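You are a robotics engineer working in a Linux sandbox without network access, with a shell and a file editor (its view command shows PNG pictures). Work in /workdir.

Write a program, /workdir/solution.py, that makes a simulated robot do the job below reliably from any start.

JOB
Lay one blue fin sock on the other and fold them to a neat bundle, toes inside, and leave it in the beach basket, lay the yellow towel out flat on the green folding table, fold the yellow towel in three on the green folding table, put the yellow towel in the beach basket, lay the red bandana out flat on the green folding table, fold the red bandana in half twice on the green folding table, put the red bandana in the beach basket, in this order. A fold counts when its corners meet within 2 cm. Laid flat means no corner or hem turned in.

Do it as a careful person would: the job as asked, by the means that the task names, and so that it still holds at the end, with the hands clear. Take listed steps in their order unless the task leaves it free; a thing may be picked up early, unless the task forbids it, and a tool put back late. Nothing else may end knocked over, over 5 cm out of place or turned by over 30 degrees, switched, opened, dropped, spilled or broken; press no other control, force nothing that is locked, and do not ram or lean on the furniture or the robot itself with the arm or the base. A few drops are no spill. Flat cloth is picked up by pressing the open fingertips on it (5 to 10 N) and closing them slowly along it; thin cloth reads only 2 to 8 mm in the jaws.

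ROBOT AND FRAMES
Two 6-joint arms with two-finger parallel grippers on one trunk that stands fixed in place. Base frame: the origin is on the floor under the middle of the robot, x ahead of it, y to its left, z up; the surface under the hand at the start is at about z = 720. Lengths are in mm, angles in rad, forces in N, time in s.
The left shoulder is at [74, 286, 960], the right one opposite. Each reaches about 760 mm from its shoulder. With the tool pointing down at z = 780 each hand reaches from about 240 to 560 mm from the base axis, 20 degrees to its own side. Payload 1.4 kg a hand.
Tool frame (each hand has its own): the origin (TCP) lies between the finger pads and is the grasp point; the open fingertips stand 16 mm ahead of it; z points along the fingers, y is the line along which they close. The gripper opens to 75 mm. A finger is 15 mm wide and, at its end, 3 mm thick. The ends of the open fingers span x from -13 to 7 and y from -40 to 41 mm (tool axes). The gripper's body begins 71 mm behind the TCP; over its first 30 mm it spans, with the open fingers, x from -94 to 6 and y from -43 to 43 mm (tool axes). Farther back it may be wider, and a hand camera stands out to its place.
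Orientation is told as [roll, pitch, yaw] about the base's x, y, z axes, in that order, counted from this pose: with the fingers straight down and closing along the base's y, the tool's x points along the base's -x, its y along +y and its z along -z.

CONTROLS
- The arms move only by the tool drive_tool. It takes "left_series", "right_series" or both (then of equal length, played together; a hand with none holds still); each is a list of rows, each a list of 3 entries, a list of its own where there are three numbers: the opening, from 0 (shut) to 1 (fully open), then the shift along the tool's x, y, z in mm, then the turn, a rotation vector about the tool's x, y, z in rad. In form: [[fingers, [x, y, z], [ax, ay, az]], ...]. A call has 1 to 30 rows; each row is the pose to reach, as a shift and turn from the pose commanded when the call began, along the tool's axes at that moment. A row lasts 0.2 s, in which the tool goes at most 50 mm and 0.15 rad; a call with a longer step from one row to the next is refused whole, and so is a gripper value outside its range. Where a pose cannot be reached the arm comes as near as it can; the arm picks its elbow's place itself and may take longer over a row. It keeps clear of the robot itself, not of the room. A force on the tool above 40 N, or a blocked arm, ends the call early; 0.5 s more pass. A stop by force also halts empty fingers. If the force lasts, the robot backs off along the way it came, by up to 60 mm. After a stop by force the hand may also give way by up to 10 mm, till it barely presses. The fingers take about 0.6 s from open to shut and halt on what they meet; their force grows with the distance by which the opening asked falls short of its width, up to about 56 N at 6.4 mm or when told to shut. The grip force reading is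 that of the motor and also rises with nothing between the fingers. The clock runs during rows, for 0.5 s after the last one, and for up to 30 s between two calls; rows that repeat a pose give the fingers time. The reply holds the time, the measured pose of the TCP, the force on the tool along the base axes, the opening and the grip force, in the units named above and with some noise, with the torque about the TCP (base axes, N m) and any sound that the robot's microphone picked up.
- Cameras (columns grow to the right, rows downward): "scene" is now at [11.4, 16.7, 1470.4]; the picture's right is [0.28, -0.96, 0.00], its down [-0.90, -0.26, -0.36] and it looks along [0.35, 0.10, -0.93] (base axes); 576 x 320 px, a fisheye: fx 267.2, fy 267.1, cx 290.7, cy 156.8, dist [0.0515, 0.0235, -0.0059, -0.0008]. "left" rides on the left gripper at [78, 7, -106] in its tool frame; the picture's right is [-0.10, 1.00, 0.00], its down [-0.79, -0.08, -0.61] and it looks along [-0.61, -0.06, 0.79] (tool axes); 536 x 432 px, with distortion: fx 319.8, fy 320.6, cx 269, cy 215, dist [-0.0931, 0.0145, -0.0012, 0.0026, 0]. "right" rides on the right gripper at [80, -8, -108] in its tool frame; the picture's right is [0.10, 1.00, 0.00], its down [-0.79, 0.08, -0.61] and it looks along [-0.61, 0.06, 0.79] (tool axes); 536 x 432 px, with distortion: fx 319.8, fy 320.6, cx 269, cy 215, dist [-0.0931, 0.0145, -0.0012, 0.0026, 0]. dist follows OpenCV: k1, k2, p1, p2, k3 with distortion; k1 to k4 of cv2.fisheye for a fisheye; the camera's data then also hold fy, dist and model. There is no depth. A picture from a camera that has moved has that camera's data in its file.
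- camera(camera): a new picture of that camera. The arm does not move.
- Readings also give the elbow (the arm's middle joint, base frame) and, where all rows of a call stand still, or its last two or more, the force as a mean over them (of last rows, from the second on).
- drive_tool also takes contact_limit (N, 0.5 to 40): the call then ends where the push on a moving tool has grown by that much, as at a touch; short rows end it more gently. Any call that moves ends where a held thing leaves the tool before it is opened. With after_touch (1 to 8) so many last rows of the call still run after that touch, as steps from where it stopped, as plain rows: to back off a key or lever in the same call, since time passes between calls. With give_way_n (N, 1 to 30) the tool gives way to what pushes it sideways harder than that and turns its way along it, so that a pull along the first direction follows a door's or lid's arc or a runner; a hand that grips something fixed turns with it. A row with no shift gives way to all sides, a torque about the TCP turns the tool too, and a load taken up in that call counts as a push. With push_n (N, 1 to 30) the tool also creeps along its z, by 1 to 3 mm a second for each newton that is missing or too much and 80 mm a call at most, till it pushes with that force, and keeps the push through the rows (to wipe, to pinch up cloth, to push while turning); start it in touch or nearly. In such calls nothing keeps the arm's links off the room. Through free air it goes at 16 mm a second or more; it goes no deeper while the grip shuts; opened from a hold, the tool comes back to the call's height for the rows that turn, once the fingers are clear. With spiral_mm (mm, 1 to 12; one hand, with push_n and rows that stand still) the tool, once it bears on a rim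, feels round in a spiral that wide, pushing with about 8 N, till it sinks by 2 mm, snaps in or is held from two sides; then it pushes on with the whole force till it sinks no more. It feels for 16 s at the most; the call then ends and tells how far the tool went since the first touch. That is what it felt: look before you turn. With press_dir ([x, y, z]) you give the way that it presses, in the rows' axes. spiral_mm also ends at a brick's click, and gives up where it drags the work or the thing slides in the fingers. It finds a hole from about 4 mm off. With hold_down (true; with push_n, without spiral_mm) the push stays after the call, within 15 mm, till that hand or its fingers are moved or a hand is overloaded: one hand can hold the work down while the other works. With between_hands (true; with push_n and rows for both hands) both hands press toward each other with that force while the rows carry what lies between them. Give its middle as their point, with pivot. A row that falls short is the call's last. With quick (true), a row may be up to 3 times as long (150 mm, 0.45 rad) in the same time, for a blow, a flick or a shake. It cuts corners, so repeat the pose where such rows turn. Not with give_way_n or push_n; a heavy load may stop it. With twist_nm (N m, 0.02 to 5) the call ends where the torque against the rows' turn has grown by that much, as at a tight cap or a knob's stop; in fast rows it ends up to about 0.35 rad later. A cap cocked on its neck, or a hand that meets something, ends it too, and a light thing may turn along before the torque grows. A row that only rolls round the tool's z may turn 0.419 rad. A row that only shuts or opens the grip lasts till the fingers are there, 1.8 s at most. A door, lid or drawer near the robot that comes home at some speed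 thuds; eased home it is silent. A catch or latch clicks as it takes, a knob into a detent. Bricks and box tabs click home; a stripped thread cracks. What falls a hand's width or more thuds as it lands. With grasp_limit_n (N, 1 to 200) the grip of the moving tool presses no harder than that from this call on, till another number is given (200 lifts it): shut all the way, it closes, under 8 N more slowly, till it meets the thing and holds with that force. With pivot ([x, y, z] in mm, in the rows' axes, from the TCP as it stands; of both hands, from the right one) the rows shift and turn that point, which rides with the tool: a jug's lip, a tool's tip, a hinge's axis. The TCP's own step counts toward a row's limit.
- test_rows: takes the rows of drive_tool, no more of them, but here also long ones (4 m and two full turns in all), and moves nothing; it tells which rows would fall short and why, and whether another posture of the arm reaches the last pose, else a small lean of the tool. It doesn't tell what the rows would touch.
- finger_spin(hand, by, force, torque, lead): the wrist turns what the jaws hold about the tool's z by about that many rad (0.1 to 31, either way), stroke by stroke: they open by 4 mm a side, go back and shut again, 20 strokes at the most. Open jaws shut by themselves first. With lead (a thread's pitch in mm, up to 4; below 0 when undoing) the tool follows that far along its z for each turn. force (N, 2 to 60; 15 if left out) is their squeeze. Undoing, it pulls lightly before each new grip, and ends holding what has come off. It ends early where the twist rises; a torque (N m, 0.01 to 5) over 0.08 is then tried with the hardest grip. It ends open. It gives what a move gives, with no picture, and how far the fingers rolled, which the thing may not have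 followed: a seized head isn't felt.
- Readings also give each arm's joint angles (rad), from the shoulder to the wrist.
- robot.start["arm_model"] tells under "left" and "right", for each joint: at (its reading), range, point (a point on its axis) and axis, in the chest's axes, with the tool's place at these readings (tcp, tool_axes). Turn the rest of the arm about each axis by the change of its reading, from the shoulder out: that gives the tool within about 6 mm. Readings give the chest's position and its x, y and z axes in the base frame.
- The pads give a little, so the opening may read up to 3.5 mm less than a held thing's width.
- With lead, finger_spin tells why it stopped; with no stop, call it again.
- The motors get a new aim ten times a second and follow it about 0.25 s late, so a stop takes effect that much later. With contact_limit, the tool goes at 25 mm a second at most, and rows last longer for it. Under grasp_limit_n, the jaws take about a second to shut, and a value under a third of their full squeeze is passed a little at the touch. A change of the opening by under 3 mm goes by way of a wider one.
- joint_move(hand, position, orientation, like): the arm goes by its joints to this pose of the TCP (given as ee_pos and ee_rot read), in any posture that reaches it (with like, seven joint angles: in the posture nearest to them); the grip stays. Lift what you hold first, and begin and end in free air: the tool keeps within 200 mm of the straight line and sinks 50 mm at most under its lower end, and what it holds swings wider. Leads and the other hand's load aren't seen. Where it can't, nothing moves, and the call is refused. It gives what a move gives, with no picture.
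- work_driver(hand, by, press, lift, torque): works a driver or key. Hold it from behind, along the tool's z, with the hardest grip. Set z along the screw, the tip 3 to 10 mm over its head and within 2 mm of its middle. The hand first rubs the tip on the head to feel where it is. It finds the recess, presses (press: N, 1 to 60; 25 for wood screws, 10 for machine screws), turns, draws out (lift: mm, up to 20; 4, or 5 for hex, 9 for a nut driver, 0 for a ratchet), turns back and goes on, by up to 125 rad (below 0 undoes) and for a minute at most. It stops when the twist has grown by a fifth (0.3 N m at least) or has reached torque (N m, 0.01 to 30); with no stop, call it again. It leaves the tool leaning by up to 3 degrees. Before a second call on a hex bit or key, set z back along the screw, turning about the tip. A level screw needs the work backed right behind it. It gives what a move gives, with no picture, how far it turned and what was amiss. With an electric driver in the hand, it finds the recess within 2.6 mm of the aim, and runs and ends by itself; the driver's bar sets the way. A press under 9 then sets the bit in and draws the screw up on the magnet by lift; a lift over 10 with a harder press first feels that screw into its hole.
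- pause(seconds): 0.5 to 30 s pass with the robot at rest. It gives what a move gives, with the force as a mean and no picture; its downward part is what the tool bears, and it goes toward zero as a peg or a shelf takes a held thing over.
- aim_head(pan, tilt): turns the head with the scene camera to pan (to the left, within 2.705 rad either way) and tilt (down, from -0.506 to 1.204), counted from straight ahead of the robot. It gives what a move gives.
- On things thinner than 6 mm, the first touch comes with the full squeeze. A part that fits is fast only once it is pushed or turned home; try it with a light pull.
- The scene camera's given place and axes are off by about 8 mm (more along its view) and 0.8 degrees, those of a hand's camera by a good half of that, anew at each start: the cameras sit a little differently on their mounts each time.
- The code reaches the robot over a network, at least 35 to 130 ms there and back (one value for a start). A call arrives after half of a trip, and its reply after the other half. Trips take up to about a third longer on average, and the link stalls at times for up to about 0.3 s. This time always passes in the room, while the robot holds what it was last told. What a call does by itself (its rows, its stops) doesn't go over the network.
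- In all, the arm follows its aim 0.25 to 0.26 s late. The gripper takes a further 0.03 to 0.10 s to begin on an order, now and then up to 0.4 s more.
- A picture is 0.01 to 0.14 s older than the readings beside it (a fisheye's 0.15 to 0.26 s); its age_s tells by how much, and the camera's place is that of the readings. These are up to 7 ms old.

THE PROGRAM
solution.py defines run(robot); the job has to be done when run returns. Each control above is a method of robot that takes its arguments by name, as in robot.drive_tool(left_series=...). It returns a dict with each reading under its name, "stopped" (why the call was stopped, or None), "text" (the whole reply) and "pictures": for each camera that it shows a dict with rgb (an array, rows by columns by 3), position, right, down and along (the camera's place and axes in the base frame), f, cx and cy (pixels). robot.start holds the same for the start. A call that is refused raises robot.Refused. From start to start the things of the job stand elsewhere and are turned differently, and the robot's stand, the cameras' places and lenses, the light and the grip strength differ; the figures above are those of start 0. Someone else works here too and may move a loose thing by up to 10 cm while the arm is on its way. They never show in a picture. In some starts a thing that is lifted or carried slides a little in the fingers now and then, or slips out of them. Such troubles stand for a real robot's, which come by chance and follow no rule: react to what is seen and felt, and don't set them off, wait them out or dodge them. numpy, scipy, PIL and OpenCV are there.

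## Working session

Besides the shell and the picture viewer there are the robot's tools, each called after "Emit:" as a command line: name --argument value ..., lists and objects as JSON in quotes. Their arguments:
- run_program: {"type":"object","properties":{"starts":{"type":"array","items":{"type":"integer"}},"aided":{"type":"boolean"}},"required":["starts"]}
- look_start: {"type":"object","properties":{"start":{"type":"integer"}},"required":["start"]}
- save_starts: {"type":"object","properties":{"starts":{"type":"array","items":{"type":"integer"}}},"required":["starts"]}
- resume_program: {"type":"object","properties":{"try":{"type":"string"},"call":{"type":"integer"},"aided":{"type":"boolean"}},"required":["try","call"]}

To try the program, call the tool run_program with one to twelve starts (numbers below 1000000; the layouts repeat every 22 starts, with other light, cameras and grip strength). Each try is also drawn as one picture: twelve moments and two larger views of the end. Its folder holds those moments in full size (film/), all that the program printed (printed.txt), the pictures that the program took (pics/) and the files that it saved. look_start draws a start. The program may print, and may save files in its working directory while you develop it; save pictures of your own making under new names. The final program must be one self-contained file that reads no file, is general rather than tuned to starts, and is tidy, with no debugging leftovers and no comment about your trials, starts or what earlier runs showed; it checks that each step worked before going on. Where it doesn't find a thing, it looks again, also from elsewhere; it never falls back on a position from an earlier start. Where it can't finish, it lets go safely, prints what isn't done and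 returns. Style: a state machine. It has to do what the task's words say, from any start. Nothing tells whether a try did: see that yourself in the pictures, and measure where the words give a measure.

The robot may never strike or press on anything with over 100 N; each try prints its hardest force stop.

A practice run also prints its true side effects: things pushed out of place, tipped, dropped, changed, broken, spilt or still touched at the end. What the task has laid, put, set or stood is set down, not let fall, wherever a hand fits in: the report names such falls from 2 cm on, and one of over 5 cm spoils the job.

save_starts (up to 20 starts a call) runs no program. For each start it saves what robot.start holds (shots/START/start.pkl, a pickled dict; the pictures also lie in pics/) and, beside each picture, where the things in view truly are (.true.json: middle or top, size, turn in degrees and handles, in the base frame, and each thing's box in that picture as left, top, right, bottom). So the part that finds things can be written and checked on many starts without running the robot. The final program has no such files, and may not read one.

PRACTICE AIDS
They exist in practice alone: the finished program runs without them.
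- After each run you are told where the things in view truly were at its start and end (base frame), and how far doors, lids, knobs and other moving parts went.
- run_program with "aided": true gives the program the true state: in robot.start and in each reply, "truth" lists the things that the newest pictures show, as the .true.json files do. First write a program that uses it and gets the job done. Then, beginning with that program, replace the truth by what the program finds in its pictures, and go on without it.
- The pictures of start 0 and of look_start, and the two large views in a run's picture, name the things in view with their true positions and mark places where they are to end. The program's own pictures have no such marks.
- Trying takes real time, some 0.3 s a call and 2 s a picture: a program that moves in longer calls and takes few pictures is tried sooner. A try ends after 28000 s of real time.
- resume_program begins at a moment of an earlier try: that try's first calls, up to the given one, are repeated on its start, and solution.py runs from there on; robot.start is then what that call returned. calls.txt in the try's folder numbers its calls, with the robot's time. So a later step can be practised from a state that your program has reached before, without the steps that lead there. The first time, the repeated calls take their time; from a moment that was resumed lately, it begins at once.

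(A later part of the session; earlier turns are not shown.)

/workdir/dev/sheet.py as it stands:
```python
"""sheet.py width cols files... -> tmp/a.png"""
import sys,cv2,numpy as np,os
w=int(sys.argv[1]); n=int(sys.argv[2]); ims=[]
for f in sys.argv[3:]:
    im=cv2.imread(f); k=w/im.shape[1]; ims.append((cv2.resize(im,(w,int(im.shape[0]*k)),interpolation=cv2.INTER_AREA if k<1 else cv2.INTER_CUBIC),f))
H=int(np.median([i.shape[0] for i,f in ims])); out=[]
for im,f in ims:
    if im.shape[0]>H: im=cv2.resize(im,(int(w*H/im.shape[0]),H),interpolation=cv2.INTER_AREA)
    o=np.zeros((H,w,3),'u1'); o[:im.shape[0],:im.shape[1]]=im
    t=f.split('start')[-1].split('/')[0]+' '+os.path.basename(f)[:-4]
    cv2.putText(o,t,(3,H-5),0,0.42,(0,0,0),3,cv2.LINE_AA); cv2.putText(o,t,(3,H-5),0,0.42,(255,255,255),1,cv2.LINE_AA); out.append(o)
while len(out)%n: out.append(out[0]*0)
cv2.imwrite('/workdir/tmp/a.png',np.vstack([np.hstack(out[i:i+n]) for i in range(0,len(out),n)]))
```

Emit:
run_program --starts '[0,1,3,5,10,11,12,18,4,6,14,20]' --aided true

```text
start 0: the program ran to its end; ended at 2 s after 1 calls; force stops 0; side effects: none; picture: runs/012_start0/film.png
truly, at the start (base frame, mm): beach basket top [550.0, 400.0, 724.0], turned 90.0 degrees; blue fin sock middle [570.0, -76.0, 723.0], its own corners (two of the hem, then the upper outer ends) [[721.0, -184.0, 726.0], [607.0, -1.0, 722.0], [384.0, -17.0, 723.0], [394.0, -92.0, 726.0]], the middle of its top edge [591.0, -97.0, 722.0], 100% lying open; blue fin sock middle [575.0, 100.0, 723.0], its own corners (two of the hem, then the upper outer ends) [[696.0, -41.0, 726.0], [630.0, 165.0, 722.0], [409.0, 203.0, 723.0], [401.0, 128.0, 726.0]], the middle of its top edge [591.0, 75.0, 722.0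], 100% lying open; yellow towel middle [609.0, -442.0, 743.0], its own corners [[661.0, -484.0, 723.0], [571.0, -565.0, 723.0], [510.0, -502.0, 732.0], [709.0, -313.0, 764.0]], 27% lying open; green folding table top [450.0, -10.0, 720.0], turned 90.0 degrees; red bandana middle [309.0, -422.0, 751.0], its own corners [[268.0, -409.0, 721.0], [403.0, -319.0, 722.0], [260.0, -430.0, 799.0], [216.0, -546.0, 721.0]], 15% lying open
truly, at the end (base frame, mm): beach basket top [550.0, 400.0, 724.0], turned 90.0 degrees; blue fin sock middle [570.0, -76.0, 723.0], its own corners (two of the hem, then the upper outer ends) [[721.0, -184.0, 726.0], [607.0, -1.0, 722.0], [384.0, -17.0, 723.0], [394.0, -92.0, 726.0]], the middle of its top edge [591.0, -97.0, 722.0], 100% lying open; blue fin sock middle [575.0, 100.0, 723.0], its own corners (two of the hem, then the upper outer ends) [[696.0, -41.0, 726.0], [630.0, 165.0, 722.0], [409.0, 203.0, 723.0], [401.0, 128.0, 726.0]], the middle of its top edge [591.0, 75.0, 722.0], 100% lying open; yellow towel middle [609.0, -442.0, 743.0], its own corners [[661.0, -484.0, 723.0], [571.0, -565.0, 723.0], [510.0, -502.0, 732.0], [709.0, -313.0, 764.0]], 27% lying open; green folding table top [450.0, -10.0, 720.0], turned 90.0 degrees; red bandana middle [309.0, -422.0, 751.0], its own corners [[268.0, -409.0, 721.0], [403.0, -319.0, 722.0], [260.0, -430.0, 799.0], [216.0, -546.0, 721.0]], 15% lying open; middle sliding door middle [81.0, 688.0, 1032.0], slid to 950.0 (shut 0.0, open 950.0); inner sliding door middle [86.0, 728.0, 1032.0], slid to 1900.0 (shut 0.0, open 1900.0); beach basket middle [550.0, 400.0, 740.0], turned 90.0 degrees; jaw of the third orange peg middle [-118.0, 454.0, 711.0], turned to -0.0 degrees (shut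 0.0, open 17.0); jaw of the first blue peg middle [-144.0, 494.0, 711.0], turned to -0.0 degrees (shut 0.0, open 17.0)
truly, parts that move: middle sliding door slides from 0 (shut) to 950 (open) mm: 950 at the start, 950 to 950 on the way, 950 at the end; inner sliding door slides from 0 (shut) to 1900 (open) mm: 1900 at the start, 1900 to 1900 on the way, 1900 at the end; jaw of the third orange peg turns from 0 (shut) to 17 (open) degrees: -0 at the start, -0 to -0 on the way, -0 at the end; jaw of the first blue peg turns from 0 (shut) to 17 (open) degrees: -0 at the start, -0 to -0 on the way, -0 at the end

start 1: the program ran to its end; ended at 2 s after 1 calls; force stops 0; side effects: none; picture: runs/012_start1/film.png
truly, at the start (base frame, mm): beach basket top [400.0, -350.0, 724.0], turned -90.0 degrees; blue fin sock middle [380.0, 126.0, 723.0], its own corners (two of the hem, then the upper outer ends) [[229.0, 234.0, 726.0], [343.0, 50.0, 722.0], [566.0, 67.0, 723.0], [556.0, 142.0, 726.0]], the middle of its top edge [359.0, 147.0, 722.0], 100% lying open; blue fin sock middle [375.0, -51.0, 723.0], its own corners (two of the hem, then the upper outer ends) [[254.0, 91.0, 726.0], [320.0, -115.0, 722.0], [541.0, -153.0, 723.0], [549.0, -78.0, 726.0]], the middle of its top edge [359.0, -25.0, 722.0], 100% lying open; yellow towel middle [301.0, 445.0, 742.0], its own corners [[244.0, 471.0, 723.0], [305.0, 576.0, 723.0], [368.0, 528.0, 730.0], [267.0, 289.0, 726.0]], 26% lying open; green folding table top [500.0, 60.0, 720.0], turned -90.0 degrees; red bandana middle [640.0, 426.0, 751.0], its own corners [[671.0, 416.0, 721.0], [542.0, 327.0, 721.0], [695.0, 416.0, 721.0], [683.0, 566.0, 721.0]], 14% lying open; beach basket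 middle [400.0, -350.0, 740.0], turned -90.0 degrees
truly, at the end (base frame, mm): beach basket top [400.0, -350.0, 724.0], turned -90.0 degrees; blue fin sock middle [380.0, 126.0, 723.0], its own corners (two of the hem, then the upper outer ends) [[229.0, 234.0, 726.0], [343.0, 50.0, 722.0], [566.0, 67.0, 723.0], [556.0, 142.0, 726.0]], the middle of its top edge [359.0, 147.0, 722.0], 100% lying open; blue fin sock middle [375.0, -51.0, 723.0], its own corners (two of the hem, then the upper outer ends) [[254.0, 91.0, 726.0], [320.0, -115.0, 722.0], [541.0, -153.0, 723.0], [549.0, -78.0, 726.0]], the middle of its top edge [359.0, -25.0, 722.0], 100% lying open; yellow towel middle [301.0, 445.0, 742.0], its own corners [[244.0, 471.0, 723.0], [305.0, 576.0, 723.0], [368.0, 528.0, 730.0], [267.0, 289.0, 726.0]], 26% lying open; green folding table top [500.0, 60.0, 720.0], turned -90.0 degrees; red bandana middle [640.0, 426.0, 751.0], its own corners [[671.0, 416.0, 721.0], [542.0, 327.0, 721.0], [695.0, 416.0, 721.0], [683.0, 566.0, 721.0]], 14% lying open; beach basket middle [400.0, -350.0, 740.0], turned -90.0 degrees

start 3: the program ran to its end; ended at 211 s after 150 calls; force stops 0; side effects: none; picture: runs/012_start3/film.png
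truly, at the start (base frame, mm): beach basket top [400.0, -750.0, 724.0], turned -90.0 degrees; blue fin sock middle [380.0, -274.0, 723.0], its own corners (two of the hem, then the upper outer ends) [[229.0, -166.0, 726.0], [343.0, -349.0, 722.0], [566.0, -333.0, 723.0], [556.0, -258.0, 726.0]], the middle of its top edge [359.0, -253.0, 722.0], 100% lying open; blue fin sock middle [375.0, -450.0, 723.0], its own corners (two of the hem, then the upper outer ends) [[254.0, -309.0, 726.0], [320.0, -515.0, 722.0], [541.0, -553.0, 723.0], [549.0, -478.0, 726.0]], the middle of its top edge [359.0, -425.0, 722.0], 100% lying open; yellow towel middle [385.0, 47.0, 743.0], its own corners [[337.0, 82.0, 723.0], [421.0, 166.0, 724.0], [466.0, 114.0, 732.0], [256.0, -19.0, 723.0]], 25% lying open; green folding table top [500.0, -340.0, 720.0], turned -90.0 degrees; red bandana middle [653.0, 96.0, 750.0], its own corners [[682.0, 99.0, 721.0], [614.0, -46.0, 726.0], [714.0, 96.0, 721.0], [679.0, 241.0, 721.0]], 14% lying open
truly, at the end (base frame, mm): beach basket top [400.0, -750.0, 724.0], turned -90.0 degrees; blue fin sock middle [368.0, -749.0, 740.0], its own corners (two of the hem, then the upper outer ends) [[386.0, -749.0, 747.0], [360.0, -813.0, 732.0], [282.0, -726.0, 726.0], [327.0, -724.0, 725.0]], the middle of its top edge [393.0, -729.0, 725.0], 37% lying open; blue fin sock middle [360.0, -766.0, 743.0], its own corners (two of the hem, then the upper outer ends) [[373.0, -776.0, 756.0], [338.0, -815.0, 725.0], [294.0, -746.0, 741.0], [330.0, -694.0, 744.0]], the middle of its top edge [368.0, -735.0, 726.0], 34% lying open; yellow towel middle [385.0, 47.0, 743.0], its own corners [[337.0, 82.0, 723.0], [421.0, 166.0, 724.0], [466.0, 114.0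, 732.0], [256.0, -19.0, 723.0]], 25% lying open; green folding table top [500.0, -340.0, 720.0], turned -90.0 degrees; red bandana middle [653.0, 96.0, 750.0], its own corners [[682.0, 99.0, 721.0], [614.0, -46.0, 726.0], [714.0, 96.0, 721.0], [679.0, 241.0, 721.0]], 14% lying open; beach basket middle [400.0, -750.0, 740.0], turned -90.0 degrees

start 5: the program ran to its end; ended at 92 s after 81 calls; force stops 0; side effects: none; picture: runs/012_start5/film.png
truly, at the start (base frame, mm): blue fin sock middle [330.0, -224.0, 723.0], its own corners (two of the hem, then the upper outer ends) [[179.0, -116.0, 726.0], [293.0, -300.0, 722.0], [516.0, -283.0, 723.0], [506.0, -208.0, 726.0]], the middle of its top edge [309.0, -203.0, 722.0], 100% lying open; blue fin sock middle [325.0, -401.0, 723.0], its own corners (two of the hem, then the upper outer ends) [[204.0, -259.0, 726.0], [270.0, -465.0, 722.0], [491.0, -503.0, 723.0], [499.0, -428.0, 726.0]], the middle of its top edge [309.0, -375.0, 722.0], 100% lying open; yellow towel middle [269.0, 125.0, 742.0], its own corners [[220.0, 159.0, 723.0], [296.0, 252.0, 723.0], [352.0, 192.0, 732.0], [162.0, 73.0, 723.0]], 25% lying open; green folding table top [450.0, -290.0, 720.0], turned -90.0 degrees; red bandana middle [561.0, 94.0, 748.0], its own corners [[572.0, 105.0, 721.0], [553.0, -50.0, 726.0], [614.0, 114.0, 723.0], [530.0, 235.0, 721.0]], 14% lying open
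truly, at the end (base frame, mm): beach basket top [350.0, -700.0, 724.0], turned -90.0 degrees; blue fin sock middle [330.0, -224.0, 723.0], its own corners (two of the hem, then the upper outer ends) [[179.0, -116.0, 726.0], [293.0, -300.0, 722.0], [516.0, -283.0, 723.0], [506.0, -208.0, 726.0]], the middle of its top edge [309.0, -203.0, 722.0], 100% lying open; blue fin sock middle [325.0, -401.0, 723.0], its own corners (two of the hem, then the upper outer ends) [[204.0, -259.0, 726.0], [270.0, -465.0, 722.0], [491.0, -503.0, 723.0], [499.0, -428.0, 726.0]], the middle of its top edge [309.0, -375.0, 722.0], 100% lying open; yellow towel middle [269.0, 125.0, 742.0], its own corners [[220.0, 159.0, 723.0], [296.0, 252.0, 723.0], [352.0, 192.0, 732.0], [162.0, 73.0, 723.0]], 25% lying open; green folding table top [450.0, -290.0, 720.0], turned -90.0 degrees; red bandana middle [561.0, 94.0, 748.0], its own corners [[572.0, 105.0, 721.0], [553.0, -50.0, 726.0], [614.0, 114.0, 723.0], [530.0, 235.0, 721.0]], 14% lying open; beach basket middle [350.0, -700.0, 740.0], turned -90.0 degrees

start 10: the program ran to its end; ended at 175 s after 97 calls; force stops 0; side effects: none; picture: runs/012_start10/film.png
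truly, at the start (base frame, mm): beach basket top [430.0, -433.0, 724.0], turned 95.0 degrees; blue fin sock middle [380.0, 26.0, 723.0], its own corners (two of the hem, then the upper outer ends) [[229.0, 134.0, 726.0], [343.0, -49.0, 722.0], [566.0, -33.0, 723.0], [556.0, 42.0, 726.0]], the middle of its top edge [359.0, 47.0, 722.0], 100% lying open; blue fin sock middle [375.0, -150.0, 723.0], its own corners (two of the hem, then the upper outer ends) [[254.0, -9.0, 726.0], [320.0, -215.0, 722.0], [541.0, -253.0, 723.0], [549.0, -178.0, 726.0]], the middle of its top edge [359.0, -125.0, 722.0], 100% lying open; yellow towel middle [305.0, 377.0, 743.0], its own corners [[246.0, 403.0, 723.0], [316.0, 511.0, 723.0], [367.0, 453.0, 729.0], [214.0, 265.0, 754.0]], 26% lying open; green folding table top [500.0, -40.0, 720.0], turned -90.0 degrees; red bandana middle [618.0, 401.0, 751.0], its own corners [[635.0, 414.0, 721.0], [557.0, 276.0, 723.0], [682.0, 418.0, 742.0], [634.0, 536.0, 721.0]], 14% lying open
truly, at the end (base frame, mm): beach basket top [430.0, -433.0, 724.0], turned 95.0 degrees; blue fin sock middle [367.0, -433.0, 757.0], its own corners (two of the hem, then the upper outer ends) [[388.0, -418.0, 768.0], [307.0, -444.0, 734.0], [404.0, -442.0, 733.0], [383.0, -501.0, 725.0]], the middle of its top edge [356.0, -429.0, 781.0], 42% lying open; yellow towel middle [451.0, -51.0, 725.0], its own corners [[646.0, -126.0, 725.0], [700.0, 81.0, 728.0], [214.0, 100.0, 723.0], [266.0, -160.0, 723.0]], 92% lying open; red bandana middle [635.0, 455.0, 749.0], its own corners [[630.0, 387.0, 721.0], [605.0, 368.0, 721.0], [606.0, 490.0, 779.0], [556.0, 473.0, 727.0]], 12% lying open

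start 11: the program ran to its end; ended at 171 s after 86 calls; force stops 0; side effects: beach towel is still touched; picture: runs/012_start11/film.png
truly, at the start (base frame, mm): beach basket top [400.0, -450.0, 724.0], turned -90.0 degrees; blue fin sock middle [380.0, 26.0, 723.0], its own corners (two of the hem, then the upper outer ends) [[229.0, 134.0, 726.0], [343.0, -50.0, 722.0], [566.0, -33.0, 723.0], [556.0, 42.0, 726.0]], the middle of its top edge [359.0, 47.0, 722.0], 100% lying open; blue fin sock middle [375.0, -151.0, 723.0], its own corners (two of the hem, then the upper outer ends) [[254.0, -9.0, 726.0], [320.0, -215.0, 722.0], [541.0, -253.0, 723.0], [549.0, -178.0, 726.0]], the middle of its top edge [359.0, -125.0, 722.0], 100% lying open; yellow towel middle [371.0, 385.0, 742.0], its own corners [[331.0, 431.0, 723.0], [430.0, 495.0, 723.0], [468.0, 427.0, 732.0], [237.0, 355.0, 723.0]], 26% lying open; green folding table top [500.0, -40.0, 720.0], turned -90.0 degrees; red bandana middle [637.0, 309.0, 747.0], its own corners [[650.0, 316.0, 721.0], [589.0, 158.0, 728.0], [738.0, 309.0, 721.0], [660.0, 460.0, 725.0]], 17% lying open
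truly, at the end (base frame, mm): beach basket top [400.0, -450.0, 724.0], turned -90.0 degrees; blue fin sock middle [324.0, -464.0, 737.0], its own corners (two of the hem, then the upper outer ends) [[342.0, -448.0, 726.0], [242.0, -474.0, 744.0], [356.0, -465.0, 726.0], [322.0, -475.0, 725.0]], the middle of its top edge [333.0, -483.0, 752.0], 44% lying open; blue fin sock middle [333.0, -449.0, 758.0], its own corners (two of the hem, then the upper outer ends) [[349.0, -445.0, 747.0], [270.0, -473.0, 757.0], [355.0, -472.0, 743.0], [328.0, -519.0, 749.0]], the middle of its top edge [338.0, -430.0, 777.0], 38% lying open; yellow towel middle [419.0, -43.0, 729.0], its own corners [[261.0, 24.0, 766.0], [467.0, 38.0, 775.0], [599.0, -228.0, 723.0], [315.0, -258.0, 737.0]], 68% lying open; green folding table top [500.0, -40.0, 720.0], turned -90.0 degrees; red bandana middle [648.0, 463.0, 750.0], its own corners [[579.0, 464.0, 741.0], [639.0, 373.0, 741.0], [803.0, 516.0, 734.0], [593.0, 423.0, 721.0]], 16% lying open

start 12: the program ran to its end; ended at 523 s after 333 calls; force stops 0; side effects: none; picture: runs/012_start12/film.png
truly, at the start (base frame, mm): beach basket top [463.0, -470.0, 724.0], turned -88.0 degrees; blue fin sock middle [380.0, 26.0, 723.0], its own corners (two of the hem, then the upper outer ends) [[229.0, 134.0, 726.0], [343.0, -50.0, 722.0], [566.0, -33.0, 723.0], [556.0, 42.0, 726.0]], the middle of its top edge [359.0, 47.0, 722.0], 100% lying open; blue fin sock middle [375.0, -151.0, 723.0], its own corners (two of the hem, then the upper outer ends) [[254.0, -9.0, 726.0], [320.0, -215.0, 722.0], [541.0, -253.0, 723.0], [549.0, -178.0, 726.0]], the middle of its top edge [359.0, -125.0, 722.0], 100%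 lying open; yellow towel middle [382.0, 387.0, 742.0], its own corners [[326.0, 412.0, 723.0], [393.0, 515.0, 723.0], [462.0, 470.0, 731.0], [358.0, 228.0, 730.0]], 26% lying open; green folding table top [500.0, -40.0, 720.0], turned -90.0 degrees; red bandana middle [680.0, 348.0, 748.0], its own corners [[699.0, 359.0, 721.0], [570.0, 260.0, 721.0], [772.0, 355.0, 731.0], [747.0, 483.0, 721.0]], 16% lying open
truly, at the end (base frame, mm): beach basket top [463.0, -470.0, 724.0], turned -88.0 degrees; blue fin sock middle [392.0, -458.0, 738.0], its own corners (two of the hem, then the upper outer ends) [[411.0, -449.0, 725.0], [314.0, -454.0, 739.0], [423.0, -487.0, 726.0], [419.0, -509.0, 726.0]], the middle of its top edge [400.0, -439.0, 754.0], 30% lying open; blue fin sock middle [400.0, -456.0, 763.0], its own corners (two of the hem, then the upper outer ends) [[428.0, -459.0, 741.0], [328.0, -480.0, 754.0], [441.0, -474.0, 748.0], [412.0, -491.0, 755.0]], the middle of its top edge [393.0, -470.0, 771.0], 39% lying open; yellow towel middle [409.0, 33.0, 730.0], its own corners [[538.0, -200.0, 729.0], [480.0, -154.0, 723.0], [267.0, 184.0, 723.0], [390.0, 176.0, 723.0]], 53% lying open; green folding table top [500.0, -40.0, 720.0], turned -90.0 degrees; red bandana middle [652.0, 470.0, 751.0], its own corners [[573.0, 476.0, 721.0], [591.0, 404.0, 721.0], [668.0, 508.0, 741.0], [711.0, 437.0, 723.0]], 12% lying open; beach basket middle [463.0, -470.0, 740.0], turned -88.0 degrees

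start 18: the program ran to its end; ended at 332 s after 205 calls; force stops 0; side effects: none; picture: runs/012_start18/film.png
truly, at the start (base frame, mm): beach basket top [400.0, -450.0, 724.0], turned -90.0 degrees; blue fin sock middle [380.0, 26.0, 723.0], its own corners (two of the hem, then the upper outer ends) [[229.0, 134.0, 726.0], [343.0, -49.0, 722.0], [566.0, -33.0, 723.0], [556.0, 42.0, 726.0]], the middle of its top edge [359.0, 47.0, 722.0], 100% lying open; blue fin sock middle [375.0, -150.0, 723.0], its own corners (two of the hem, then the upper outer ends) [[254.0, -9.0, 726.0], [320.0, -215.0, 722.0], [541.0, -253.0, 723.0], [549.0, -178.0, 726.0]], the middle of its top edge [359.0, -125.0, 722.0], 100% lying open; yellow towel middle [394.0, 301.0, 742.0], its own corners [[348.0, 347.0, 723.0], [444.0, 419.0, 723.0], [474.0, 355.0, 732.0], [311.0, 160.0, 723.0]], 28% lying open; green folding table top [500.0, -40.0, 720.0], turned -90.0 degrees; red bandana middle [637.0, 387.0, 748.0], its own corners [[661.0, 397.0, 721.0], [588.0, 248.0, 722.0], [696.0, 406.0, 745.0], [685.0, 527.0, 729.0]], 15% lying open; beach basket middle [400.0, -450.0, 740.0], turned -90.0 degrees
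truly, at the end (base frame, mm): beach basket top [400.0, -450.0, 724.0], turned -90.0 degrees; blue fin sock middle [342.0, -450.0, 737.0], its own corners (two of the hem, then the upper outer ends) [[368.0, -434.0, 725.0], [263.0, -442.0, 749.0], [373.0, -472.0, 725.0], [369.0, -499.0, 726.0]], the middle of its top edge [346.0, -424.0, 741.0], 35% lying open; blue fin sock middle [334.0, -442.0, 762.0], its own corners (two of the hem, then the upper outer ends) [[358.0, -422.0, 740.0], [267.0, -456.0, 755.0], [363.0, -481.0, 763.0], [399.0, -465.0, 753.0]], the middle of its top edge [342.0, -428.0, 777.0], 37% lying open; yellow towel middle [358.0, 41.0, 732.0], its own corners [[211.0, -138.0, 727.0], [432.0, -126.0, 723.0], [464.0, 173.0, 742.0], [351.0, 43.0, 728.0]], 57% lying open; green folding table top [500.0, -40.0, 720.0], turned -90.0 degrees; red bandana middle [631.0, 475.0, 748.0], its own corners [[646.0, 402.0, 770.0], [633.0, 395.0, 725.0], [716.0, 527.0, 721.0], [632.0, 501.0, 729.0]], 13% lying open; beach basket middle [400.0, -450.0, 740.0], turned -90.0 degrees

start 4: the program ran to its end; ended at 208 s after 98 calls; force stops 0; side effects: none; picture: runs/012_start4/film.png
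truly, at the start (base frame, mm): beach basket top [562.0, -427.0, 724.0], turned -94.0 degrees; blue fin sock middle [380.0, 26.0, 723.0], its own corners (two of the hem, then the upper outer ends) [[229.0, 134.0, 726.0], [343.0, -50.0, 722.0], [566.0, -33.0, 723.0], [556.0, 42.0, 726.0]], the middle of its top edge [359.0, 47.0, 722.0], 100% lying open; blue fin sock middle [375.0, -151.0, 723.0], its own corners (two of the hem, then the upper outer ends) [[254.0, -9.0, 726.0], [320.0, -215.0, 722.0], [541.0, -253.0, 723.0], [549.0, -178.0, 726.0]], the middle of its top edge [359.0, -125.0, 722.0], 100% lying open; yellow towel middle [327.0, 296.0, 741.0], its own corners [[275.0, 336.0, 723.0], [360.0, 420.0, 724.0], [409.0, 360.0, 731.0], [205.0, 237.0, 723.0]], 26% lying open; green folding table top [500.0, -40.0, 720.0], turned -90.0 degrees; red bandana middle [604.0, 299.0, 749.0], its own corners [[623.0, 312.0, 721.0], [528.0, 172.0, 731.0], [669.0, 329.0, 733.0], [685.0, 436.0, 721.0]], 15% lying open
truly, at the end (base frame, mm): beach basket top [562.0, -427.0, 724.0], turned -94.0 degrees; blue fin sock middle [500.0, -422.0, 739.0], its own corners (two of the hem, then the upper outer ends) [[532.0, -412.0, 725.0], [419.0, -420.0, 740.0], [527.0, -441.0, 725.0], [508.0, -460.0, 726.0]], the middle of its top edge [503.0, -406.0, 752.0], 34% lying open; blue fin sock middle [504.0, -417.0, 763.0], its own corners (two of the hem, then the upper outer ends) [[521.0, -428.0, 751.0], [440.0, -440.0, 750.0], [540.0, -427.0, 748.0], [534.0, -456.0, 754.0]], the middle of its top edge [498.0, -414.0, 778.0], 41% lying open; yellow towel middle [293.0, 498.0, 748.0], its own corners [[295.0, 510.0, 723.0], [236.0, 563.0, 704.0], [292.0, 572.0, 744.0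], [256.0, 400.0, 723.0]], 19% lying open; green folding table top [500.0, -40.0, 720.0], turned -90.0 degrees; red bandana middle [401.0, -51.0, 729.0], its own corners [[577.0, -190.0, 721.0], [569.0, 75.0, 721.0], [285.0, 131.0, 739.0], [214.0, -125.0, 721.0]], 62% lying open

start 6: the program ran to its end; ended at 358 s after 194 calls; force stops 0; side effects: bandana is still touched; picture: runs/012_start6/film.png
truly, at the start (base frame, mm): beach basket top [477.0, -447.0, 724.0], turned -92.0 degrees; blue fin sock middle [380.0, 26.0, 723.0], its own corners (two of the hem, then the upper outer ends) [[229.0, 134.0, 726.0], [343.0, -50.0, 722.0], [566.0, -33.0, 723.0], [556.0, 42.0, 726.0]], the middle of its top edge [359.0, 47.0, 722.0], 100% lying open; blue fin sock middle [375.0, -151.0, 723.0], its own corners (two of the hem, then the upper outer ends) [[254.0, -9.0, 726.0], [320.0, -215.0, 722.0], [541.0, -253.0, 723.0], [549.0, -178.0, 726.0]], the middle of its top edge [359.0, -125.0, 722.0], 100% lying open; yellow towel middle [391.0, 384.0, 742.0], its own corners [[342.0, 403.0, 723.0], [410.0, 524.0, 723.0], [455.0, 465.0, 731.0], [322.0, 236.0, 734.0]], 25% lying open; green folding table top [500.0, -40.0, 720.0], turned -90.0 degrees; red bandana middle [680.0, 348.0, 756.0], its own corners [[709.0, 350.0, 721.0], [583.0, 249.0, 729.0], [731.0, 330.0, 728.0], [754.0, 475.0, 721.0]], 13% lying open
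truly, at the end (base frame, mm): beach basket top [475.0, -449.0, 724.0], turned -91.0 degrees; blue fin sock middle [406.0, -454.0, 736.0], its own corners (two of the hem, then the upper outer ends) [[425.0, -461.0, 725.0], [336.0, -462.0, 725.0], [426.0, -488.0, 726.0], [434.0, -503.0, 729.0]], the middle of its top edge [402.0, -455.0, 745.0], 35% lying open; blue fin sock middle [412.0, -452.0, 756.0], its own corners (two of the hem, then the upper outer ends) [[423.0, -447.0, 748.0], [344.0, -434.0, 771.0], [430.0, -493.0, 744.0], [458.0, -447.0, 730.0]], the middle of its top edge [411.0, -442.0, 764.0], 39% lying open; yellow towel middle [298.0, 487.0, 747.0], its own corners [[265.0, 568.0, 723.0], [297.0, 561.0, 669.0], [313.0, 572.0, 781.0], [235.0, 393.0, 723.0]], 19% lying open; green folding table top [500.0, -40.0, 720.0], turned -90.0 degrees; red bandana middle [455.0, 53.0, 729.0], its own corners [[573.0, 212.0, 774.0], [257.0, 166.0, 752.0], [286.0, -97.0, 734.0], [645.0, -85.0, 750.0]], 77% lying open

start 14: the program ran to its end; ended at 513 s after 272 calls; force stops 0; side effects: none; picture: runs/012_start14/film.png
truly, at the start (base frame, mm): beach basket top [390.0, -473.0, 724.0], turned 90.0 degrees; blue fin sock middle [380.0, 26.0, 723.0], its own corners (two of the hem, then the upper outer ends) [[229.0, 134.0, 726.0], [343.0, -49.0, 722.0], [566.0, -33.0, 723.0], [556.0, 42.0, 726.0]], the middle of its top edge [359.0, 47.0, 722.0], 100% lying open; blue fin sock middle [375.0, -150.0, 723.0], its own corners (two of the hem, then the upper outer ends) [[254.0, -9.0, 726.0], [320.0, -215.0, 722.0], [541.0, -253.0, 723.0], [549.0, -178.0, 726.0]], the middle of its top edge [359.0, -125.0, 722.0], 100%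 lying open; yellow towel middle [283.0, 346.0, 742.0], its own corners [[235.0, 385.0, 723.0], [328.0, 464.0, 724.0], [380.0, 411.0, 734.0], [218.0, 207.0, 727.0]], 26% lying open; green folding table top [500.0, -40.0, 720.0], turned -90.0 degrees; red bandana middle [571.0, 309.0, 749.0], its own corners [[593.0, 307.0, 721.0], [491.0, 185.0, 722.0], [617.0, 322.0, 721.0], [634.0, 451.0, 721.0]], 15% lying open
truly, at the end (base frame, mm): beach basket top [390.0, -473.0, 724.0], turned 90.0 degrees; blue fin sock middle [340.0, -473.0, 736.0], its own corners (two of the hem, then the upper outer ends) [[353.0, -470.0, 726.0], [269.0, -464.0, 731.0], [365.0, -502.0, 725.0], [348.0, -520.0, 726.0]], the middle of its top edge [350.0, -465.0, 755.0], 35% lying open; blue fin sock middle [331.0, -487.0, 760.0], its own corners (two of the hem, then the upper outer ends) [[356.0, -477.0, 746.0], [264.0, -484.0, 756.0], [350.0, -523.0, 727.0], [377.0, -494.0, 753.0]], the middle of its top edge [337.0, -461.0, 774.0], 38% lying open; yellow towel middle [283.0, 467.0, 745.0], its own corners [[247.0, 538.0, 728.0], [378.0, 561.0, 723.0], [326.0, 510.0, 723.0], [200.0, 401.0, 723.0]], 21% lying open; green folding table top [500.0, -40.0, 720.0], turned -90.0 degrees; red bandana middle [449.0, -22.0, 729.0], its own corners [[664.0, -93.0, 739.0], [351.0, -52.0, 721.0], [286.0, 103.0, 729.0], [494.0, 32.0, 739.0]], 41% lying open

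start 20: the program ran to its end; ended at 235 s after 113 calls; force stops 0; side effects: none; picture: runs/012_start20/film.png
truly, at the start (base frame, mm): beach basket top [400.0, -550.0, 724.0], turned -90.0 degrees; blue fin sock middle [380.0, -74.0, 723.0], its own corners (two of the hem, then the upper outer ends) [[229.0, 34.0, 726.0], [343.0, -149.0, 722.0], [566.0, -133.0, 723.0], [556.0, -58.0, 726.0]], the middle of its top edge [359.0, -53.0, 722.0], 100% lying open; blue fin sock middle [375.0, -250.0, 723.0], its own corners (two of the hem, then the upper outer ends) [[254.0, -109.0, 726.0], [320.0, -315.0, 722.0], [541.0, -353.0, 723.0], [549.0, -278.0, 726.0]], the middle of its top edge [359.0, -225.0, 722.0], 100% lying open; yellow towel middle [291.0, 246.0, 741.0], its own corners [[247.0, 288.0, 723.0], [345.0, 362.0, 723.0], [383.0, 293.0, 732.0], [153.0, 191.0, 731.0]], 28% lying open; green folding table top [500.0, -140.0, 720.0], turned -90.0 degrees; red bandana middle [570.0, 242.0, 742.0], its own corners [[569.0, 250.0, 721.0], [473.0, 127.0, 724.0], [643.0, 222.0, 728.0], [616.0, 394.0, 725.0]], 23% lying open
truly, at the end (base frame, mm): beach basket top [400.0, -550.0, 724.0], turned -90.0 degrees; blue fin sock middle [337.0, -549.0, 736.0], its own corners (two of the hem, then the upper outer ends) [[350.0, -549.0, 727.0], [281.0, -518.0, 739.0], [354.0, -587.0, 725.0], [370.0, -537.0, 732.0]], the middle of its top edge [351.0, -541.0, 743.0], 36% lying open; blue fin sock middle [330.0, -551.0, 761.0], its own corners (two of the hem, then the upper outer ends) [[333.0, -543.0, 753.0], [280.0, -561.0, 758.0], [384.0, -584.0, 741.0], [383.0, -540.0, 753.0]], the middle of its top edge [341.0, -512.0, 775.0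], 40% lying open; yellow towel middle [291.0, 375.0, 744.0], its own corners [[291.0, 354.0, 722.0], [319.0, 451.0, 643.0], [306.0, 414.0, 743.0], [195.0, 307.0, 723.0]], 20% lying open; green folding table top [500.0, -140.0, 720.0], turned -90.0 degrees; red bandana middle [420.0, -63.0, 731.0], its own corners [[239.0, -107.0, 721.0], [482.0, -202.0, 721.0], [564.0, 52.0, 721.0], [256.0, 82.0, 733.0]], 42% lying open; beach basket middle [400.0, -550.0, 740.0], turned -90.0 degrees
```

```bash
cd /workdir && for s in 0 1 3 5; do echo "== $s"; grep -v -E "anchor|rim|table|  width|calib" runs/012_start$s/log.txt | W=230 dev/lg; done
```

```text
== 0
[1 2s] STOPPED stopped in row 10 left hand: the arm was blocked; the commanded pose is now the measured one
[1 2s] TEXT [the left forearm leant on something up to 65 N]
[1 2s] {hand: paths[hand] for hand in group} speed=420.0 turn_rate=1.3 quick=True | | File "solution.py" line 594 in move | self.play{hand: [poses[hand][i] for i in part] for hand in poses} quick | | File "solution.py" line 624 in
[1 2s] real 2.07
== 1
[1 2s] STOPPED stopped in row 9 right hand: the arm was blocked; the commanded pose is now the measured one
[1 2s] TEXT [the right forearm leant on something up to 16 N]
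[1 2s] {hand: paths[hand] for hand in group} speed=420.0 turn_rate=1.3 quick=True | | File "solution.py" line 594 in move | self.play{hand: [poses[hand][i] for i in part] for hand in poses} quick | | File "solution.py" line 624 in
[1 2s] real 1.79
== 3
[68 76s] SOCKS [31108 394 1.0 31000 394 1.0]
[68 76s] lay right 0.46 [535.85 -302.56 -1.44 0 ] [184.81 -392.45 1069.61 -1.68 0.32 0.55] [521.52 -518.72 731 -1.68 0.03 0.08]
[74 84s] pinch {right: [540 -301 721] [-2  -0.7 6.5] -15}
[75 86s] PINCH sock 0.00 [False 0.0 0.0 2.8 #2:33]
[84 104s] SOCKS [36296 386 1.0]
[84 104s] STACK [[[258 -328 732] [373 -480 725] [528 -539 725] [528 -489 725]] [[256 -309 725] [321 -515 722] [541 -553 722] [549 -477 725]]] [751.0 728.0]
[86 105s] lay right 0.64 [524.3 -518.36 -1.76 0.1 ] [155.03 -459.31 1074.97 -1.38 0.45 0.16] [520 -459.31 731 -1.38 0 0 ]
[92 112s] pinch {right: [521 -519 721] [-0.8 0.8 5.5] -15}
[93 120s] PINCH sock 0.00 [False 0.0 0.1 6.7 #2:28]
[102 136s] SOCKS [33708 371 1.0]
[102 136s] RELAID [[[248 -313 727] [379 -472 739] [540 -486 729] [535 -432 740]] [[217 -349 726] [378 -472 721] [554 -471 722] [548 -426 722]]] [760.0 740.0]
[108 143s] pinch {right: [253 -361 721] [-0.8 2  10.6] -3}
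[109 146s] PINCH sock 0.00 [False -0.0 0.0 3.7 #0:36]
[117 161s] TOE [[[437 -405 739] [372 -473 733] [532 -480 726] [529 -424 731]] [[410 -429 766] [369 -474 721] [552 -475 722] [548 -424 722]]] [753.0 767.0]
[125 169s] pinch {right: [527 -468 722] [-1.5 0.4 5.3] -15}
[126 181s] PINCH sock 0.00 [False 0.0 0.0 7.4 #2:18]
[134 191s] CUFF [[[410 -383 746] [391 -470 726] [279 -407 726] [302 -355 727]] [[391 -421 749] [368 -482 721] [308 -409 741] [327 -358 736]]] [758.0 763.0]
[136 192s] variant 1 174.61
[140 197s] pinch {right: [365 -402 727] [-0.8 0.4 7.6] -3}
[141 200s] PINCH sock 0.00 [False 0.0 0.0 7.7 #0:35]
[148 209s] STOWED [[[386 -749 747] [360 -813 732] [282 -726 726] [327 -724 725]] [[373 -776 756] [338 -815 725] [294 -746 741] [330 -694 744]]] [767.0 771.0]
[150 211s] STOWED [[[386 -749 747] [360 -813 732] [282 -726 726] [327 -724 725]] [[373 -776 756] [338 -815 725] [294 -746 741] [330 -694 744]]] [767.0 771.0]
[150 211s] real 605.26
== 5
[81 92s] SOCKS [30748 394 1.0 29396 378 1.0]
[81 92s] real 156.19
```

```bash
cd /workdir && for s in 5 10 11 18 4 6 20; do echo "== $s"; tail -2 runs/012_start$s/log.txt | head -1 | rev | cut -c1-330 | rev; grep -h -E "SETBACK|STOPPED|TEXT" runs/012_start$s/log.txt | cut -c1-150; done; tail -qn1 runs/012_start1[24]/log.txt; python3 dev/sheet.py 520 3 $(for s in 0 1 3 5 10 20; do ls runs/012_start$s/film/* | tail -1; done)
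```

```text
== 5
== 10
[86 166s] TEXT ['left hand out of reach, approached as far as the arm can: row 11 (row 11: the arm would meet the other arm; short by 28.0 mm and 0.03
[86 166s] SETBACK a move fell short: out of reach
[87 167s] TEXT ['left hand out of reach, approached as far as the arm can: row 1 (row 1: the arm would meet the other arm; short by 3.0 mm and 0.0 rad
[87 167s] SETBACK a move fell short: out of reach
[88 168s] TEXT ['left hand out of reach, approached as far as the arm can: row 1 (row 1: the arm would meet the other arm; short by 6.0 mm and 0.0 rad
[88 168s] SETBACK a move fell short: out of reach
[89 169s] TEXT ['left hand out of reach, approached as far as the arm can: row 1 (row 1: the arm would meet the other arm; short by 5.0 mm and 0.0 rad
[89 169s] SETBACK a move fell short: out of reach
[90 170s] TEXT ['left hand out of reach, approached as far as the arm can: row 1 (row 1: the arm would meet the other arm; short by 7.0 mm and 0.0 rad
[90 170s] SETBACK a move fell short: out of reach
[91 171s] TEXT ['right hand out of reach, approached as far as the arm can: row 1 (row 1: the arm would meet the other arm; short by 41.0 mm and 0.0 r
[91 171s] SETBACK a move fell short: out of reach
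[92 172s] TEXT ['left hand out of reach, approached as far as the arm can: row 1 (row 1: the arm would meet the other arm; short by 6.0 mm and 0.0 rad
[92 172s] SETBACK a move fell short: out of reach
[93 172s] TEXT ['right hand out of reach, approached as far as the arm can: row 1 (row 1: the arm would meet the other arm; short by 38.0 mm and 0.0 r
[93 172s] SETBACK a move fell short: out of reach
[94 173s] TEXT ['right hand out of reach, approached as far as the arm can: row 1 (row 1: the arm would meet the other arm; short by 39.0 mm and 0.0 r
[94 173s] SETBACK a move fell short: out of reach
[95 174s] TEXT ['right hand out of reach, approached as far as the arm can: row 1 (row 1: the arm would meet the other arm; short by 28.0 mm and 0.0 r
[95 174s] SETBACK a move fell short: out of reach
[96 175s] TEXT ['right hand out of reach, approached as far as the arm can: row 1 (row 1: the arm would meet the other arm; short by 37.0 mm and 0.0 r
[96 175s] SETBACK a move fell short: out of reach
[97 175s] TEXT ['right hand out of reach, approached as far as the arm can: row 1 (row 1: the arm would meet the other arm; short by 37.0 mm and 0.0 r
[97 175s] SETBACK a move fell short: out of reach
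== 11
[53 113s] STOPPED stopped in row 3 (left hand): the held thing left the tool; the commanded pose is now the measured one
[64 135s] TEXT ['right hand out of reach, approached as far as the arm can: row 4 (row 4: the arm would meet the other arm; short by 3.0 mm and 0.0 ra
[64 135s] SETBACK a move fell short: out of reach
[85 169s] STOPPED stopped in row 16 (left hand): the arm was blocked (arm near the other arm); the commanded pose is now the measured one
[85 169s] TEXT ['left hand out of reach, approached as far as the arm can: row 16 (row 16: the arm would meet the other arm; short by 23.0 mm and 0.05
[85 169s] SETBACK a move fell short: stopped in row 16 (left hand): the arm was blocked (arm near the other arm); the commanded pose is now the measur
[86 171s] TEXT ['left hand out of reach, approached as far as the arm can: row 5 (row 5: the arm would meet the other arm; short by 25.0 mm and 0.07 r
== 18
[132 206s] STOPPED stopped in row 2 (left hand): the held thing left the tool; the commanded pose is now the measured one
[155 257s] SETBACK the towel is not where it was seen
[160 264s] SETBACK the towel is not where it was seen
[165 271s] SETBACK the towel is not where it was seen
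[170 279s] SETBACK the towel is not where it was seen
[175 286s] SETBACK the towel is not where it was seen
[180 293s] SETBACK the towel is not where it was seen
[185 301s] SETBACK the towel is not where it was seen
[190 308s] SETBACK the towel is not where it was seen
[195 316s] SETBACK the towel is not where it was seen
[200 324s] SETBACK the towel is not where it was seen
[205 332s] SETBACK the towel is not where it was seen
== 4
[88 199s] TEXT ['left hand out of reach, approached as far as the arm can: row 6 (row 6: the arm would meet the other arm; short by 3.0 mm and 0.0 rad
[88 199s] SETBACK a move fell short: out of reach
[89 201s] TEXT ['right hand out of reach, approached as far as the arm can: row 1 (row 1: the arm would meet the other arm; short by 38.0 mm and 0.0 r
[89 201s] SETBACK a move fell short: out of reach
[90 202s] TEXT ['right hand out of reach, approached as far as the arm can: row 1 (row 1: the arm would meet the other arm; short by 24.0 mm and 0.0 r
[90 202s] SETBACK a move fell short: out of reach
[91 202s] TEXT ['right hand out of reach, approached as far as the arm can: row 1 (row 1: the arm would meet the other arm; short by 40.0 mm and 0.0 r
[91 202s] SETBACK a move fell short: out of reach
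[92 203s] TEXT ['right hand out of reach, approached as far as the arm can: row 1 (row 1: the arm would meet the other arm; short by 38.0 mm and 0.0 r
[92 203s] SETBACK a move fell short: out of reach
[93 204s] TEXT ['right hand out of reach, approached as far as the arm can: row 1 (row 1: the arm would meet the other arm; short by 38.0 mm and 0.0 r
[93 204s] SETBACK a move fell short: out of reach
[94 205s] TEXT ['right hand out of reach, approached as far as the arm can: row 1 (row 1: the arm would meet the other arm; short by 41.0 mm and 0.0 r
[94 205s] SETBACK a move fell short: out of reach
[95 206s] TEXT ['right hand out of reach, approached as far as the arm can: row 1 (row 1: the arm would meet the other arm; short by 37.0 mm and 0.0 r
[95 206s] SETBACK a move fell short: out of reach
[96 207s] TEXT ['right hand out of reach, approached as far as the arm can: row 1 (row 1: the arm would meet the other arm; short by 41.0 mm and 0.0 r
[96 207s] SETBACK a move fell short: out of reach
[97 208s] TEXT ['right hand out of reach, approached as far as the arm can: row 1 (row 1: the arm would meet the other arm; short by 38.0 mm and 0.0 r
[97 208s] SETBACK a move fell short: out of reach
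[98 208s] TEXT ['right hand out of reach, approached as far as the arm can: row 1 (row 1: the arm would meet the other arm; short by 37.0 mm and 0.0 r
[98 208s] SETBACK a move fell short: out of reach
== 6
[50 101s] STOPPED stopped in row 3 (right hand): the held thing left the tool; the commanded pose is now the measured one
[81 163s] SETBACK the pinch missed the bandana
[138 258s] STOPPED stopped in row 3 (right hand): the held thing left the tool; the commanded pose is now the measured one
[193 356s] TEXT ['right hand out of reach, approached as far as the arm can: row 2 (row 2: the arm would meet the other arm; short by 32.0 mm and 0.03
[193 356s] SETBACK a move fell short: out of reach
[194 358s] TEXT ['left hand out of reach, approached as far as the arm can: row 5 (row 5: the arm would meet the other arm; short by 17.0 mm and 0.07 
== 20
[92 189s] TEXT ['left hand out of reach, approached as far as the arm can: row 3 (row 3: the arm would meet the other arm; short by 5.0 mm and 0.0 rad
[92 189s] SETBACK a move fell short: out of reach
[110 220s] TEXT ['left hand out of reach, approached as far as the arm can: row 5 (row 5: the arm would meet the other arm; short by 13.0 mm and 0.017
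[110 220s] SETBACK a move fell short: out of reach
[113 235s] TEXT ['left hand out of reach, approached as far as the arm can: row 5 (row 5: the arm would meet the other arm; short by 10.0 mm and 0.0 r
[333 523s] real 1062.29
[272 513s] real 1225.05bash: rev: command not found
bash: rev: command not found
bash: rev: command not found
bash: rev: command not found
bash: rev: command not found
bash: rev: command not found
bash: rev: command not found
bash: rev: command not found
bash: rev: command not found
bash: rev: command not found
bash: rev: command not found
bash: rev: command not found
bash: rev: command not found
bash: rev: command not found
```

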